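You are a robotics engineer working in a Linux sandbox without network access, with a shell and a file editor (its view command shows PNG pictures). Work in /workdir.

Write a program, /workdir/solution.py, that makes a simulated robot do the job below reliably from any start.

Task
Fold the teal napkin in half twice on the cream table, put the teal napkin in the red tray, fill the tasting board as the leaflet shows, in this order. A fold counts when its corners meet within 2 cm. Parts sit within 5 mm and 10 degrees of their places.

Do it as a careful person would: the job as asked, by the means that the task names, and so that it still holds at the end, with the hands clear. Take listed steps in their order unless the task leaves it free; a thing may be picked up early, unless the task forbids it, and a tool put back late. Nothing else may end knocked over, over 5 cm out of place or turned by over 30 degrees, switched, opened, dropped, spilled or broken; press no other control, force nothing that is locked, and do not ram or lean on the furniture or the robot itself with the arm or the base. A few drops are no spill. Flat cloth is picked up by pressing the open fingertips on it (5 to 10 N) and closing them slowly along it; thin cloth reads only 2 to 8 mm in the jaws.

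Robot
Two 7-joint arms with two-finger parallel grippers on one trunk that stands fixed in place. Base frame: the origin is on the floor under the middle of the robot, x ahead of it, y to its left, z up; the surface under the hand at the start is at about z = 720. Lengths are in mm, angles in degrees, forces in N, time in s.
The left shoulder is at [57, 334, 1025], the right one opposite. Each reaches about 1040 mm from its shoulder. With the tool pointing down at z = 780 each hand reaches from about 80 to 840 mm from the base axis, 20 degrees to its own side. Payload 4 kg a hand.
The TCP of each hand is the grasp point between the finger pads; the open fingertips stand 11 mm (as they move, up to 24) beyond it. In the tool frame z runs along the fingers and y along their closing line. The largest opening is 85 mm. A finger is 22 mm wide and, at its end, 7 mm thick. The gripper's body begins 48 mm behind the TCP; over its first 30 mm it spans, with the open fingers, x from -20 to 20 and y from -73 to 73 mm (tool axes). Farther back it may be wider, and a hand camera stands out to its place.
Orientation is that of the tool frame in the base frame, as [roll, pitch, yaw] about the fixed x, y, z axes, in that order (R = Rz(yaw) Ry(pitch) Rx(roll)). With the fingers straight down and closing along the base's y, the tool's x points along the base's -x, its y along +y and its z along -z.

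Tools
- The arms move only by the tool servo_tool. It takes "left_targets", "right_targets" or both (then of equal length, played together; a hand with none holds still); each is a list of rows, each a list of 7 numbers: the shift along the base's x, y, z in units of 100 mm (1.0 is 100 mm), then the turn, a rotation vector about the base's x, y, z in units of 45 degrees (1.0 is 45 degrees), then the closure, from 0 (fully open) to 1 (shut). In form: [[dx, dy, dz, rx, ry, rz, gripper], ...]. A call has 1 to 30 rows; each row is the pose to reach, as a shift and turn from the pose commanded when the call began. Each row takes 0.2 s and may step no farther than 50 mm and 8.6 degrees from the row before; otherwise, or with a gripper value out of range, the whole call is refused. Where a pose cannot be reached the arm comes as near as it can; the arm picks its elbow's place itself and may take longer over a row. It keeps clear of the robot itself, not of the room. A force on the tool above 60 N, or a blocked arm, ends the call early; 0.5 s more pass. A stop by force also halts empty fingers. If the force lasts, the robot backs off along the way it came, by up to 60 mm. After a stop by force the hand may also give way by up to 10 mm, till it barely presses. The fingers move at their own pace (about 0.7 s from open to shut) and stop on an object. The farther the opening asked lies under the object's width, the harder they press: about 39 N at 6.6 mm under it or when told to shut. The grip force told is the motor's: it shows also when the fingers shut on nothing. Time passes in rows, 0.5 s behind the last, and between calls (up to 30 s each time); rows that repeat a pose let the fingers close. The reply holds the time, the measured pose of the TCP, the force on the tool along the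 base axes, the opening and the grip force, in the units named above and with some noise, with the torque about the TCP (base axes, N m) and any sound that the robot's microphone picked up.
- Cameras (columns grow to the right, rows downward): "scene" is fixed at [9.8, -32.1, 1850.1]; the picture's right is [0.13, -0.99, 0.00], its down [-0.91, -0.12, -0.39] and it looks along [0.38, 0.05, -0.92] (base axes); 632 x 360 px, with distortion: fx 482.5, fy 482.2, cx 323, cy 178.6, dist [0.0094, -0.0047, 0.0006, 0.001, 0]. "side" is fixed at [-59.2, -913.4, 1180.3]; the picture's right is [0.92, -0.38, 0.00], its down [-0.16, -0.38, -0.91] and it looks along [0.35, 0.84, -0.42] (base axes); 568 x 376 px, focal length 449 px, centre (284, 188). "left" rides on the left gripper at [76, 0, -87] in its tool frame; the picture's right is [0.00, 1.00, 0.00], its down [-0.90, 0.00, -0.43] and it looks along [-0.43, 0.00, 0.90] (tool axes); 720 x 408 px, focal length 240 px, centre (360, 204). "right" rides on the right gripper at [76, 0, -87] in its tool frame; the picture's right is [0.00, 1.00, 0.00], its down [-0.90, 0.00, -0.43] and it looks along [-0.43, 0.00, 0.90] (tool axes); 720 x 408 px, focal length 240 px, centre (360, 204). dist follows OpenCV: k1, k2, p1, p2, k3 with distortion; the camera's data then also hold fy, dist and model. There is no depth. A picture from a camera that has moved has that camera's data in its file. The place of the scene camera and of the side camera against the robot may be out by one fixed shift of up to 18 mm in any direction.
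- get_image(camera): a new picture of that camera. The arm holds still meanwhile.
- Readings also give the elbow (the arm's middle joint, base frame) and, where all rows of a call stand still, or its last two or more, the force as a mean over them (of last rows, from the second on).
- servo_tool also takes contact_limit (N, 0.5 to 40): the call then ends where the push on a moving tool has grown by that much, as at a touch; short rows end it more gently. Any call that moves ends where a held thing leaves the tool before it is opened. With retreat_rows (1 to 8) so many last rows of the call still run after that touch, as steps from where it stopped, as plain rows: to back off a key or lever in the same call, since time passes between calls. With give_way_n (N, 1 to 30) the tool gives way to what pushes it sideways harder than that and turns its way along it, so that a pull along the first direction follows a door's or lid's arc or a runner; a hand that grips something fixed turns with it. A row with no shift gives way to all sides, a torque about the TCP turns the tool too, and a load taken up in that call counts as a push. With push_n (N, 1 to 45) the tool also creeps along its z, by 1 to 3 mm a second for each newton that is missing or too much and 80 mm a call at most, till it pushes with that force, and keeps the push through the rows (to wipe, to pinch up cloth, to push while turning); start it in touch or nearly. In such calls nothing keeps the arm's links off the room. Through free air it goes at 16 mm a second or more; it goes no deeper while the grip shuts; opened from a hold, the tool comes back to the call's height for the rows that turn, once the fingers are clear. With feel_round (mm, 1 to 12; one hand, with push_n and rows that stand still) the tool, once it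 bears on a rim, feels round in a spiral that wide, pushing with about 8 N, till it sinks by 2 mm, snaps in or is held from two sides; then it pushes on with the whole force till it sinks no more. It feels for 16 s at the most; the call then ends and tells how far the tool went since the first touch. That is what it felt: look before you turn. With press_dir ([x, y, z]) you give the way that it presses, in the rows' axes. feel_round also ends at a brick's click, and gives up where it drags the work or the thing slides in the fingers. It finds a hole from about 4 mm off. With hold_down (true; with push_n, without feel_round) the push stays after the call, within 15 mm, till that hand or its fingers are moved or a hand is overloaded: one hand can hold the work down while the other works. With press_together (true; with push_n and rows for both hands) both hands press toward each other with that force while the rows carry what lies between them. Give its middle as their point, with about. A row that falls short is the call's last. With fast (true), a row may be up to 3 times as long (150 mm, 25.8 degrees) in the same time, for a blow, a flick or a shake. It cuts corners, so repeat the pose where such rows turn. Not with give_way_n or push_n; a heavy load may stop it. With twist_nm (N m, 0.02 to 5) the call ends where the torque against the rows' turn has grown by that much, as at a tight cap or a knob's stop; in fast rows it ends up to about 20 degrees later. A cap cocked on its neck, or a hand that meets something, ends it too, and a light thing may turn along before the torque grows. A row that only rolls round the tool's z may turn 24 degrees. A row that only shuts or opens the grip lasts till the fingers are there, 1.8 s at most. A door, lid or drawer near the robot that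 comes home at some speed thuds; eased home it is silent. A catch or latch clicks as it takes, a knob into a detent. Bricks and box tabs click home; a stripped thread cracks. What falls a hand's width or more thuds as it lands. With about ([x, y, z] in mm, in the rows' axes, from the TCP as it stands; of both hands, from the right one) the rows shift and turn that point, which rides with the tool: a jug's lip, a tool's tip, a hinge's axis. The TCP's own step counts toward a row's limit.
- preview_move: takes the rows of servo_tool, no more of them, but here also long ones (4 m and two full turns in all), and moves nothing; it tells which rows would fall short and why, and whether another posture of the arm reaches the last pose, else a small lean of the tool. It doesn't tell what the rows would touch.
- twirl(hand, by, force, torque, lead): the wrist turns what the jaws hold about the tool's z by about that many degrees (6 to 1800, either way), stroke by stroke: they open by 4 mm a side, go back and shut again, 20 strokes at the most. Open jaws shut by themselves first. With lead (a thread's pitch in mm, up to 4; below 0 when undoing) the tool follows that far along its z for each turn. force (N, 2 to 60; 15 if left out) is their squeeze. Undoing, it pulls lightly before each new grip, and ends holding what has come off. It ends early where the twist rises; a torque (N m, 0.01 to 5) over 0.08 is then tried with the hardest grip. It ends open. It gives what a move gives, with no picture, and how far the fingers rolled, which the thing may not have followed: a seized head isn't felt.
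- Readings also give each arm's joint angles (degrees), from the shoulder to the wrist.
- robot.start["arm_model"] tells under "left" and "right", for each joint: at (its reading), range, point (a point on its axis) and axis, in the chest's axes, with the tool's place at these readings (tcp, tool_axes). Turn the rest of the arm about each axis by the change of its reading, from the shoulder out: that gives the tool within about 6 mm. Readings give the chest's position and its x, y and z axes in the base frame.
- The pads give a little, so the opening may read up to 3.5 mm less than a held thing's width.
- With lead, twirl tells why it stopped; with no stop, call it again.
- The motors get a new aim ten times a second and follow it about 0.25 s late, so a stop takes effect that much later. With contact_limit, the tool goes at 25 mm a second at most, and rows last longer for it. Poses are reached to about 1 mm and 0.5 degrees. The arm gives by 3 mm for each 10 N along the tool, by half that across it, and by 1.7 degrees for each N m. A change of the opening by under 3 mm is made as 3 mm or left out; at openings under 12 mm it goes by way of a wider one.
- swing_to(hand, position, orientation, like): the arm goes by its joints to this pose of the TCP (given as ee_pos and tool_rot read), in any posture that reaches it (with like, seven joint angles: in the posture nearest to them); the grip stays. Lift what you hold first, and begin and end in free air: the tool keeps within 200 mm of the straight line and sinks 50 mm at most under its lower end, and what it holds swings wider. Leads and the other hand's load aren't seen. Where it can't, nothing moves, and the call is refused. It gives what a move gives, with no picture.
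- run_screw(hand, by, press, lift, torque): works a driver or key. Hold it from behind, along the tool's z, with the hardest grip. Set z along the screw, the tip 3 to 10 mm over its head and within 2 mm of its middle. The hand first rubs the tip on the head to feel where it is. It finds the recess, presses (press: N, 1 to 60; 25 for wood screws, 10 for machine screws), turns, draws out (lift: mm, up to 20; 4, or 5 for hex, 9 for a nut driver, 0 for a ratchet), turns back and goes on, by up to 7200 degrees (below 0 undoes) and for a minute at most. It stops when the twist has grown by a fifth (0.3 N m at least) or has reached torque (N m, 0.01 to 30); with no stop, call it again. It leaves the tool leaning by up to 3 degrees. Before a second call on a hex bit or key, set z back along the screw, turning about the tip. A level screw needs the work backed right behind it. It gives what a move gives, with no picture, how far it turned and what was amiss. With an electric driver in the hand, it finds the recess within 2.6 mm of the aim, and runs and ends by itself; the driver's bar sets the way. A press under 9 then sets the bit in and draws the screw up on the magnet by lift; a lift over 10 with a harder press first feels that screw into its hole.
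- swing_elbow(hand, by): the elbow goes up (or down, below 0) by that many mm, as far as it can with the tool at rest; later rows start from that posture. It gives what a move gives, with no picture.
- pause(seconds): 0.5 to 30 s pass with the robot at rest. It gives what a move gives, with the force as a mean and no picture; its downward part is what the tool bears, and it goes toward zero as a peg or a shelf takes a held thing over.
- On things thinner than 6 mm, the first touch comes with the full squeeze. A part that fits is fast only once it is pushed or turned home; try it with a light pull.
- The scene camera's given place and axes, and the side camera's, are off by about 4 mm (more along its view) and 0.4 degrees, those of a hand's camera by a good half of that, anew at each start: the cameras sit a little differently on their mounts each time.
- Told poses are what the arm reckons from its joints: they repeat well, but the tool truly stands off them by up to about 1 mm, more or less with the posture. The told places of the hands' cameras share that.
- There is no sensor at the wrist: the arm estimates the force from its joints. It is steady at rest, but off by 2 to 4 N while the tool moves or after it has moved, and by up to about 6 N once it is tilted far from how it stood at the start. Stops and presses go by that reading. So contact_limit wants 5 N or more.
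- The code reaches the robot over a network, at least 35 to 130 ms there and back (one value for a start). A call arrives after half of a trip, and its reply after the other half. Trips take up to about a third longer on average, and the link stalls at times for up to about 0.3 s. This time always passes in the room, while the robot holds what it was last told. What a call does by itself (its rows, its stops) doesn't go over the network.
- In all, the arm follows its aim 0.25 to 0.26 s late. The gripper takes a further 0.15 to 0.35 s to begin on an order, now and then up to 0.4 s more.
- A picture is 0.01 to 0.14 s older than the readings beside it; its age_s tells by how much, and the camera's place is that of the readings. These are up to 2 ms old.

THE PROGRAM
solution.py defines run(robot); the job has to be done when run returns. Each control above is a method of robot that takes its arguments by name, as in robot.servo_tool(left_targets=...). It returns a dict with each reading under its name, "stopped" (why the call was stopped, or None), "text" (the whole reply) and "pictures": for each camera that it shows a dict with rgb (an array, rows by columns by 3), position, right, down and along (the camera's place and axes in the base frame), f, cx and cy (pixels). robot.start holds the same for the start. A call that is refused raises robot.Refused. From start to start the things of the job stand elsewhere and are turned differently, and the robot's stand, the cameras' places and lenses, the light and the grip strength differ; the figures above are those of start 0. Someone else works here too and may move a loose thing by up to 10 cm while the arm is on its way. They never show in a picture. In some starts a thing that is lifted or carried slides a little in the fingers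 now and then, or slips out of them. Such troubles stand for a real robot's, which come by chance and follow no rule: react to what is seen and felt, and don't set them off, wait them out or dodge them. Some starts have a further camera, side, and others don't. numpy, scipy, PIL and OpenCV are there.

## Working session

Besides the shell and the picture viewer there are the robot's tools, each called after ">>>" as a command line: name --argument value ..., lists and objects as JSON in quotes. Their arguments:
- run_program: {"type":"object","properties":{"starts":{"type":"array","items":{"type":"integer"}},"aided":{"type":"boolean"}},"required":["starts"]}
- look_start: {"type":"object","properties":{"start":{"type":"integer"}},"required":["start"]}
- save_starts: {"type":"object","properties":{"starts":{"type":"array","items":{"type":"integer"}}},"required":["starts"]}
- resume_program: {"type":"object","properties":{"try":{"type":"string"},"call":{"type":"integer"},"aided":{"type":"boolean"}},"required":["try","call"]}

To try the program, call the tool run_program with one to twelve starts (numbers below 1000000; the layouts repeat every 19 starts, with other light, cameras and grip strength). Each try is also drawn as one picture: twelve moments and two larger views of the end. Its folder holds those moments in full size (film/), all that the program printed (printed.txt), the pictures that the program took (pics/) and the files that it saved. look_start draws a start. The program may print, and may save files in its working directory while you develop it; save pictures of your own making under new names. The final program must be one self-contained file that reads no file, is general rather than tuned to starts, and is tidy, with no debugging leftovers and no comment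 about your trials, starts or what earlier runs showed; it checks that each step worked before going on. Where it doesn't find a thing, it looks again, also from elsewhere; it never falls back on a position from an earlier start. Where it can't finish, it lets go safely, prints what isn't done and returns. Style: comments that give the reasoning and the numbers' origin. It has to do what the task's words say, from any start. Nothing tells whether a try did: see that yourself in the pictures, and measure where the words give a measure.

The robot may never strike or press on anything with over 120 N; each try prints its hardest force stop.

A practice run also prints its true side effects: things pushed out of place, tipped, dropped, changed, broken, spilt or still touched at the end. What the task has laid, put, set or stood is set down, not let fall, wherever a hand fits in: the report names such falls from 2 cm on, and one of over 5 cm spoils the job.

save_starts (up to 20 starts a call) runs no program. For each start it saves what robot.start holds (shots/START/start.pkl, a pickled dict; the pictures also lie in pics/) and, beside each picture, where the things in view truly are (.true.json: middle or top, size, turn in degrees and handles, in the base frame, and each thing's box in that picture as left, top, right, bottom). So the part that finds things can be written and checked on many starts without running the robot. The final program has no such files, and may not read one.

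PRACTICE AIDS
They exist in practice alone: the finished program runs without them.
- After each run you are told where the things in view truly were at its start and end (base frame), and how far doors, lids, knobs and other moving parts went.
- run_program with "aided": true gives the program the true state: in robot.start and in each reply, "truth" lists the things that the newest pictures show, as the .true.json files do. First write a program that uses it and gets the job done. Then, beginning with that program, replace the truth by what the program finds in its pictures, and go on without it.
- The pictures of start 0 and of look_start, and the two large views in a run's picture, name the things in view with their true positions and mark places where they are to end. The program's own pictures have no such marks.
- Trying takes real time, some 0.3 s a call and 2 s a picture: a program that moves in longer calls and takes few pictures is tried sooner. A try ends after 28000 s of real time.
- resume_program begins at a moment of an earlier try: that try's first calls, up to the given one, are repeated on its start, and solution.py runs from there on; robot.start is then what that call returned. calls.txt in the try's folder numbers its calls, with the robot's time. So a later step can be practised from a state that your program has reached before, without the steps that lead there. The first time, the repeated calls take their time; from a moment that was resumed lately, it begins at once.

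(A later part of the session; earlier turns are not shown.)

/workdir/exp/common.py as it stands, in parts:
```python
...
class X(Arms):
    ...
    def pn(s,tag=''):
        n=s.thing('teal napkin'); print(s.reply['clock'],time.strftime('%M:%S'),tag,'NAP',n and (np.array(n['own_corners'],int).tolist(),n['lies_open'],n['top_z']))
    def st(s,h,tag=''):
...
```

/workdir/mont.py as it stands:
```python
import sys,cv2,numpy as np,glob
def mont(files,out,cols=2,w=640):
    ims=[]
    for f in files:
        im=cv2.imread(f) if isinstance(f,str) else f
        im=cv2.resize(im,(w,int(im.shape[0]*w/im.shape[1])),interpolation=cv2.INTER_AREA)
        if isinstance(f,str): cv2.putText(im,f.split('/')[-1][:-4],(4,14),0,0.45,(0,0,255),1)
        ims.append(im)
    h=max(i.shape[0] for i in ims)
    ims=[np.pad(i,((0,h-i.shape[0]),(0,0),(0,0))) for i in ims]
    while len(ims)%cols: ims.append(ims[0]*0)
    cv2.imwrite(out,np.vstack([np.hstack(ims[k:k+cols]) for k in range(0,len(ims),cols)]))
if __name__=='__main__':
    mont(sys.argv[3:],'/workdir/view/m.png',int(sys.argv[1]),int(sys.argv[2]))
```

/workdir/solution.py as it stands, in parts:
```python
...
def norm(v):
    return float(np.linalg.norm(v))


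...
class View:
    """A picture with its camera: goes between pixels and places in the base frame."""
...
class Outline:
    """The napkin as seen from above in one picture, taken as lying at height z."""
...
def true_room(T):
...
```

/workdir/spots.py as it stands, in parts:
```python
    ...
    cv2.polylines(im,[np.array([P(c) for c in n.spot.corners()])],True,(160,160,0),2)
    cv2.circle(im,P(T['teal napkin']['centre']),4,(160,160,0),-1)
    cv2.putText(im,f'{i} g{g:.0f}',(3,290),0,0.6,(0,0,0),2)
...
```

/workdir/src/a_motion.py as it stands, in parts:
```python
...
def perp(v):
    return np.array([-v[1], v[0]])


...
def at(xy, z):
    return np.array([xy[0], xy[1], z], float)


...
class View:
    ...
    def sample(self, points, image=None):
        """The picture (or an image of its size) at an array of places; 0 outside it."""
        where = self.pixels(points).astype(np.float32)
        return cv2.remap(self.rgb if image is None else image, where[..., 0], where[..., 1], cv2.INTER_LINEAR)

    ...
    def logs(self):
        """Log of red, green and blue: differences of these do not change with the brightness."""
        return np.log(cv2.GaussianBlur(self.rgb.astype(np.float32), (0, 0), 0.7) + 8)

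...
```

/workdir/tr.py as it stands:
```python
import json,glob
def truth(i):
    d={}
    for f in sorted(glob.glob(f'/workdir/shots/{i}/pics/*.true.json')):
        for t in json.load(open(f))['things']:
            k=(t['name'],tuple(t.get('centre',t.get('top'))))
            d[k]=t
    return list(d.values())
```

View /workdir/view/m.png

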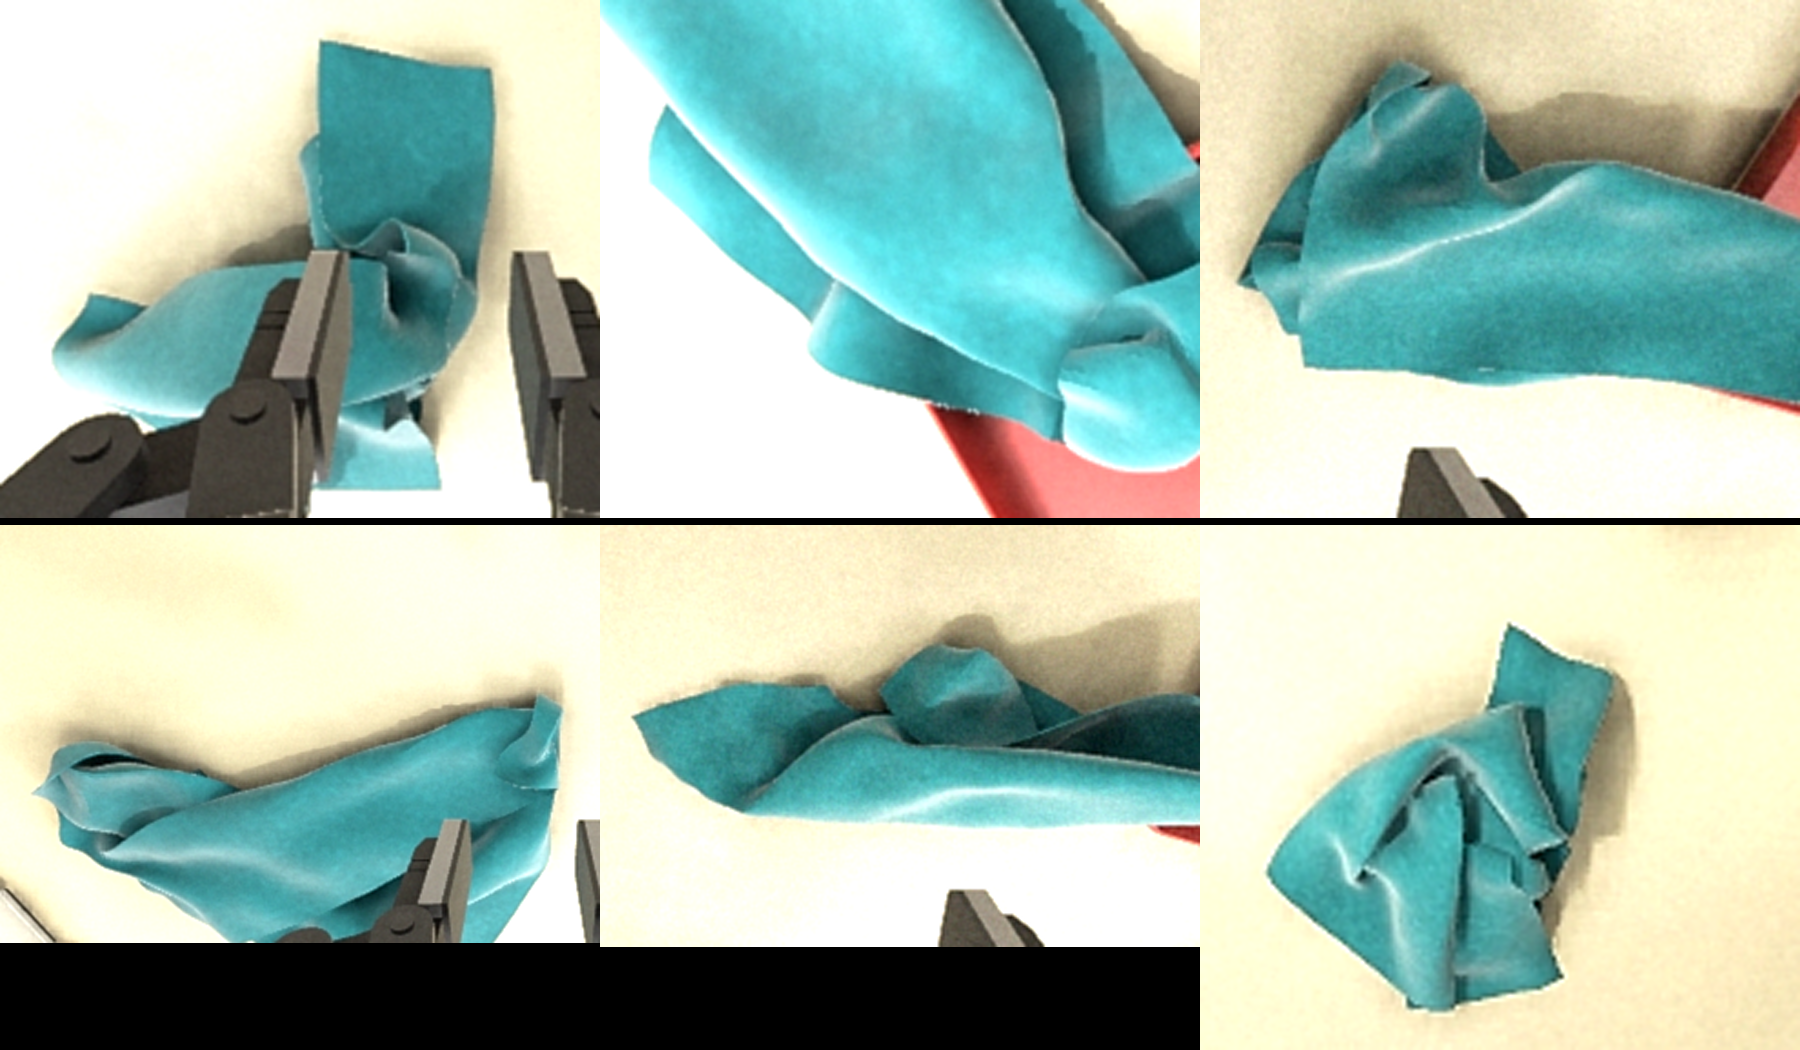

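```bash
cd /workdir; cat > ld.py <<'EOF'
import json, cv2, numpy as np
import solution as S
def load(f,opening=None):
    f=f[:-4] if f.endswith('.png') else f
    c=json.load(open(f+'.json')); c['rgb']=cv2.imread(f+'.png')[...,::-1].copy()
    return S.View(c,opening)
EOF
cat runs/009_start14/pics/005_right.json; python3 - <<'EOF'
from ld import *
from tr import truth
for st,fs in((14,['005_right','007_right']),(12,['005_right','008_right']),(12,['005_right','000_right']),(14,['005_right','000_right'])):
    room=S.true_room({t['name']:t for t in truth(st)})
    vs=[load(f'runs/009_start{st}/pics/'+f,o) for f,o in zip(fs,(85,32 if '000' not in fs[1] else 85))]
    os=[S.Outline(v,room) for v in vs]
    print(st,fs,[v.position.round() for v in vs])
    for c in os[0].corners:
        best=None
        for d in os[1].corners:
            for z in np.arange(-4,60,1.):
                f=lambda v,p:p+(v.position[:2]-p)*z/(v.position[2]-721)
                e=S.norm(f(vs[0],c.p)-f(vs[1],d.p))
                if best is None or e<best[0]: best=(round(e,1),z,f(vs[0],c.p).round(),round(d.angle))
        print('  ',c.p.round(),round(c.angle),best)
EOF
```

```text
{"position": [423.0, -5.2, 1206.4], "right": [1.0, -0.0018, 0.001], "down": [-0.002, -0.9018, 0.4322], "along": [0.0002, -0.4322, -0.9018], "f": 240.3, "cx": 360.0, "cy": 204.0, "age_s": 0.038}14 ['005_right', '007_right'] [array([ 423.,   -5., 1206.]), array([514.,  34., 930.])]
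   [465.  -7.] 94 (3.3, np.float64(3.0), array([465.,  -7.]), 90)
   [340. -68.] 104 (138.3, np.float64(-4.0), array([339., -68.]), 90)
   [310. -89.] 105 (175.4, np.float64(-4.0), array([309., -90.]), 90)
   [ 431. -212.] 82 (192.5, np.float64(59.0), array([ 430., -187.]), 100)
   [ 477. -112.] 138 (87.5, np.float64(-4.0), array([ 477., -113.]), 100)
   [511. -31.] 99 (0.7, np.float64(1.0), array([510., -31.]), 100)
12 ['005_right', '008_right'] [array([ 441.,  102., 1206.]), array([423.,  98., 931.])]
   [461. 104.] 76 (25.6, np.float64(59.0), array([459., 104.]), 82)
   [331. -15.] 92 (1.1, np.float64(3.0), array([332., -14.]), 89)
   [418. -95.] 123 (7.1, np.float64(-4.0), array([418., -96.]), 45)
   [495. -77.] 82 (36.6, np.float64(-4.0), array([496., -78.]), 108)
   [514.  82.] 94 (43.5, np.float64(-4.0), array([515.,  82.]), 82)
12 ['005_right', '000_right'] [array([ 441.,  102., 1206.]), array([ 300.,   -6., 1071.])]
   [461. 104.] 76 (0.2, np.float64(2.0), array([461., 104.]), 79)
   [331. -15.] 92 (2.6, np.float64(14.0), array([334., -12.]), 96)
   [418. -95.] 123 (3.4, np.float64(3.0), array([418., -93.]), 123)
   [495. -77.] 82 (2.0, np.float64(4.0), array([495., -75.]), 81)
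   [514.  82.] 94 (2.2, np.float64(6.0), array([513.,  82.]), 118)
14 ['005_right', '000_right'] [array([ 423.,   -5., 1206.]), array([ 448., -143., 1094.])]
   [465.  -7.] 94 (1.4, np.float64(-1.0), array([465.,  -7.]), 92)
   [340. -68.] 104 (118.1, np.float64(59.0), array([350., -60.]), 92)
   [310. -89.] 105 (149.3, np.float64(59.0), array([323., -79.]), 92)
   [ 431. -212.] 82 (4.8, np.float64(-4.0), array([ 432., -214.]), 82)
   [ 477. -112.] 138 (6.0, np.float64(10.0), array([ 476., -110.]), 133)
   [511. -31.] 99 (4.7, np.float64(1.0), array([510., -31.]), 96)
```

```bash
cd /workdir; python3 - <<'EOF'
from ld import *
from tr import truth
from mont import mont
ims=[]
for st in range(19):
    T={t['name']:t for t in truth(st)}
    room=S.true_room(T); own=np.array(T['teal napkin']['own_corners'])
    best=None
    for h in ('right','left'):
        v=load(f'shots/{st}/pics/000_{h}',85); o=S.Outline(v,room)
        if o.area and (best is None or (o.whole,o.area)>(best[1].whole,best[1].area)): best=(v,o)
    if best is None: continue
    v,o=best
    lum=v.logs.mean(2)
    c0=np.array(T['teal napkin']['centre'][:2])
    g=np.moveaxis(np.mgrid[140:-140:-0.75,140:-140:-0.75],0,-1)+c0
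    im=v.sample(np.dstack([g,np.full(g.shape[:2],721)]))[...,::-1].copy()
    P=lambda p:(int((140-(p[1]-c0[1]))/.75),int((140-(p[0]-c0[0]))/.75))
    for p in own: cv2.circle(im,P(p),5,(0,0,255))
    out=[]
    for c in o.corners:
        if c.angle>120: continue
        sh=[]
        for leg in c.legs:
            n=S.perp(leg)*-np.sign(S.perp(leg)@c.inward)
            prof=np.array([[S.at(c.p+leg*t+n*d,720) for t in range(0,30,3)] for d in (5,7,9,26,30,34)])
            L=v.sample(prof,lum).mean(1); sh.append(L[3:].mean()-L[:3].mean())
        d=np.linalg.norm(own[:,:2]-c.p,axis=1).min()
        cv2.putText(im,f'{c.angle:.0f}/{100*max(sh):.0f}',P(c.p),0,0.45,(255,0,0),1)
        out.append(('T' if d<9 else 'f')+f'{c.angle:.0f}/{100*max(sh):.0f}/{min(c.lengths):.0f}')
    print(st,o.whole,out)
    cv2.putText(im,str(st),(3,20),0,0.6,(0,0,0),2)
    ims.append(im)
mont(ims,'view/m.png',5,374)
EOF
```

```text
0 True ['f103/36/20', 'f83/22/22', 'T56/27/16', 'f51/49/10', 'f100/50/19', 'f112/40/17', 'T67/7/39', 'f70/16/39', 'f106/85/7', 'f93/6/88']
1 True ['f86/6/13', 'f82/19/21', 'f61/83/47', 'T68/15/49', 'f103/7/38']
2 True ['f117/5/28', 'f93/18/38', 'f104/12/67', 'T63/32/39', 'f76/33/39', 'f81/20/38']
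3 False ['f52/21/26', 'T84/6/60', 'f56/36/10', 'f83/32/29', 'T74/18/29']
4 True ['f57/20/16', 'T78/3/59', 'f120/35/20', 'f101/14/49', 'T85/15/30', 'f84/14/30', 'f93/9/109']
5 True ['T100/16/47', 'f110/19/48', 'T80/13/57', 'T106/12/29']
6 True ['f92/11/39', 'f82/34/39', 'f108/19/15', 'T76/58/17', 'T54/30/20', 'f81/33/30', 'f102/30/17', 'T55/14/29', 'f92/9/29', 'f43/-15/20', 'f5/30/14']
7 True ['f111/-443/28', 'f67/-23/29', 'f6/-5/16', 'T70/45/17', 'f74/26/59', 'f83/38/38', 'f82/28/109']
8 False ['f68/-2/28', 'f91/-25/34', 'f61/-4/18', 'T36/-64/18', 'f118/1/2', 'f26/61/57', 'f10/44/12', 'f119/25/55', 'T78/27/58']
9 True ['f101/16/29', 'T58/6/49', 'f95/11/79']
10 True ['f88/34/94', 'f94/10/115', 'T69/17/59']
11 True ['f98/12/88', 'T92/21/48', 'f117/37/54', 'T72/9/30', 'f111/9/30', 'f118/27/35']
12 True ['T81/15/29', 'f118/18/48', 'T79/9/30', 'f61/10/20', 'f96/7/89']
13 False ['f52/-63/12', 'f83/7/21', 'T88/32/30', 'T37/32/17', 'f16/57/24', 'f83/55/47', 'f94/19/29']
14 True ['f93/-200/28', 'f32/-55/14', 'f32/-5/12', 'f117/15/19', 'f93/22/18', 'f94/52/19', 'f81/24/14', 'f103/18/49', 'T78/20/30', 'f56/22/19', 'T96/20/20']
15 True ['f70/4/18', 'f56/2/31', 'f48/-8/19', 'f46/32/29', 'f32/126/20', 'f53/46/14', 'T65/12/59']
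16 True ['f91/11/49', 'f41/2/28', 'f29/9/21', 'f89/16/28', 'T77/4/29', 'f99/4/19', 'f33/12/14', 'f27/39/11', 'f67/56/16', 'T5/62/7', 'T66/12/78', 'f46/41/50', 'T103/13/49']
17 True ['f113/17/18', 'f82/5/11', 'T90/33/39', 'f72/60/11', 'f78/22/28', 'f65/15/19', 'T68/14/29', 'f63/42/9', 'f31/19/16', 'T96/11/29']
18 True ['f26/24/31', 'f70/19/34', 'f77/21/20', 'f56/24/15', 'f113/38/27', 'f104/-8/16', 'f14/55/30', 'f31/27/33', 'T69/4/49', 'f104/13/87']
```

View /workdir/view/m.png

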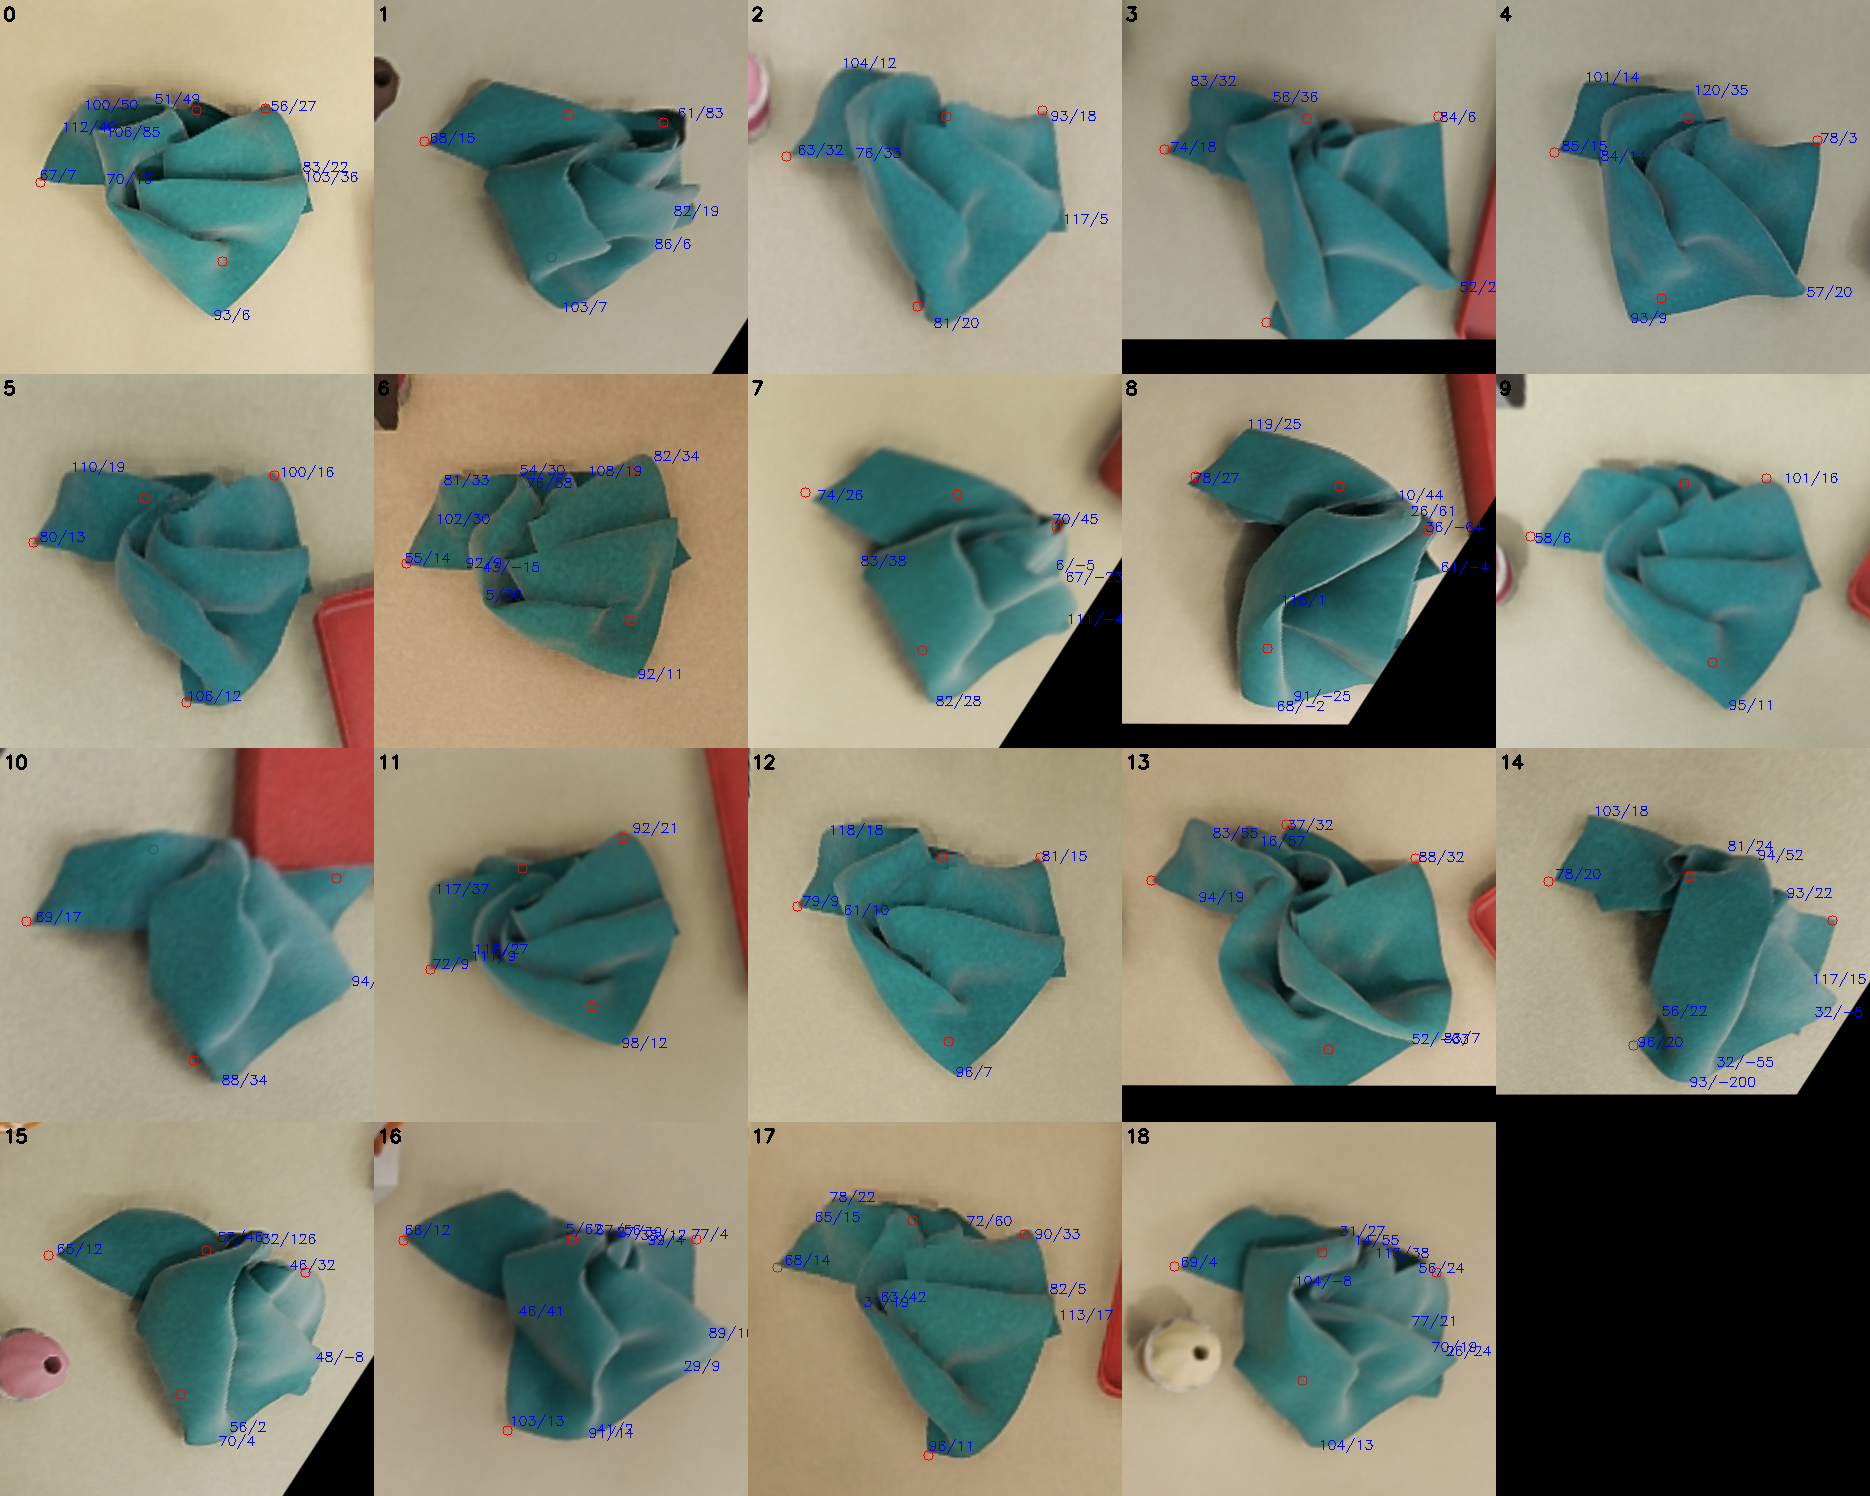

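```bash
cd /workdir; python3 - <<'EOF'
from ld import *
from tr import truth
from mont import mont
ims=[]
for st in range(19):
    T={t['name']:t for t in truth(st)}
    room=S.true_room(T); own=np.array(T['teal napkin']['own_corners'])
    best=None
    for h in ('right','left'):
        v=load(f'shots/{st}/pics/000_{h}',85); o=S.Outline(v,room)
        if o.area and (best is None or (o.whole,o.area)>(best[1].whole,best[1].area)): best=(v,o)
    v,o=best
    c0=np.array(T['teal napkin']['centre'][:2])
    g=np.moveaxis(np.mgrid[140:-140:-0.75,140:-140:-0.75],0,-1)+c0
    G=np.dstack([g,np.full(g.shape[:2],721)])
    t=v.sample(G,v.teal); ok=v.sample(G,v.clear)>0.99
    tab=np.median(t[ok&(t<0.15)])
    m=cv2.morphologyEx((t>tab+0.25).astype(np.uint8),cv2.MORPH_CLOSE,np.ones((15,15))); m=cv2.erode(m,np.ones((9,9)))>0
    print(st,round(tab,2),np.percentile(t[m],[0.2,1,5,50,95]).round(2),'table hi',np.percentile(t[ok&~(cv2.dilate(m.astype(np.uint8),np.ones((31,31)))>0)],[50,99]).round(2))
    im=cv2.applyColorMap(np.clip((t-tab)*300,0,255).astype(np.uint8),cv2.COLORMAP_JET)
    ims.append(im)
mont(ims,'view/m.png',7,220)
EOF
```

```text
0 -0.16 [0.14 0.17 0.25 0.65 0.8 ] table hi [-0.16 -0.13]
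1 -0.11 [0.1  0.13 0.25 0.74 0.88] table hi [-0.11 -0.09]
2 -0.11 [0.2  0.23 0.35 0.72 0.9 ] table hi [-0.11 -0.09]
3 -0.1 [0.26 0.3  0.38 0.76 0.93] table hi [-0.1  -0.06]
4 -0.07 [0.27 0.35 0.43 0.81 0.96] table hi [-0.07 -0.04]
5 -0.1 [0.28 0.32 0.4  0.73 0.91] table hi [-0.1  -0.07]
6 -0.31 [-0.    0.07  0.17  0.53  0.66] table hi [-0.31 -0.26]
7 -0.14 [0.08 0.11 0.23 0.69 0.83] table hi [-0.14 -0.11]
8 -0.15 [0.14 0.18 0.25 0.69 0.86] table hi [-0.15 -0.11]
9 -0.08 [0.28 0.34 0.46 0.79 0.93] table hi [-0.07 -0.06]
10 -0.1 [0.23 0.24 0.31 0.7  0.89] table hi [-0.1  -0.08]
11 -0.17 [0.18 0.23 0.31 0.7  0.83] table hi [-0.17 -0.13]
12 -0.15 [0.23 0.3  0.39 0.77 0.87] table hi [-0.15 -0.12]
13 -0.2 [0.11 0.13 0.21 0.62 0.79] table hi [-0.2  -0.15]
14 -0.12 [0.14 0.17 0.25 0.72 0.86] table hi [-0.12 -0.09]
15 -0.12 [0.1  0.12 0.17 0.63 0.83] table hi [-0.12 -0.08]
16 -0.15 [0.14 0.18 0.25 0.6  0.86] table hi [-0.15 -0.09]
17 -0.26 [0.18 0.21 0.3  0.64 0.73] table hi [-0.26 -0.22]
18 -0.17 [0.13 0.15 0.21 0.46 0.79] table hi [-0.17 -0.14]
```

View /workdir/view/m.png

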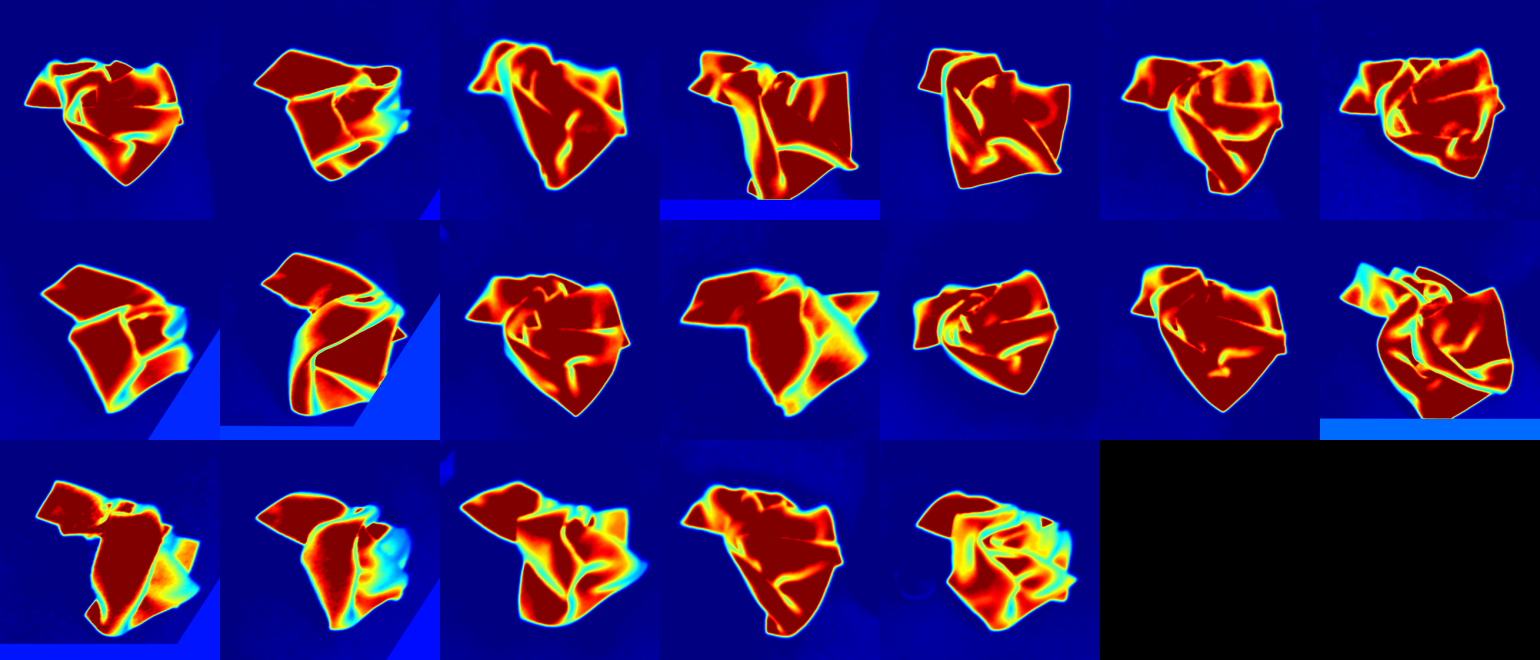

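```bash
cd /workdir; sed -n 1,40p runs/009_start14/calls.txt | cut -c1-220
```

```text
1 4.0 s swing_to
2 4.1 s get_image
3 8.5 s servo_tool
4 8.6 s get_image
5 12.5 s servo_tool
6 12.6 s get_image
7 14.0 s servo_tool
8 15.3 s servo_tool
9 22.2 s servo_tool
10 23.4 s servo_tool
11 24.5 s servo_tool
12 26.2 s servo_tool
13 31.6 s servo_tool
14 36.1 s servo_tool
15 40.2 s servo_tool
16 40.3 s get_image
17 45.4 s servo_tool
18 46.6 s servo_tool
19 48.0 s servo_tool
20 49.9 s servo_tool
21 51.7 s servo_tool
22 53.0 s servo_tool
23 55.3 s servo_tool
24 57.5 s servo_tool
25 57.6 s get_image
26 61.4 s servo_tool
27 61.4 s get_image
28 63.6 s servo_tool
29 64.4 s servo_tool
30 69.4 s servo_tool
31 72.3 s servo_tool
32 72.4 s get_image
33 73.8 s servo_tool
34 73.8 s get_image
35 77.8 s servo_tool
36 77.8 s get_image
37 79.2 s servo_tool
38 80.5 s servo_tool
39 83.6 s servo_tool
40 90.2 s servo_tool
```

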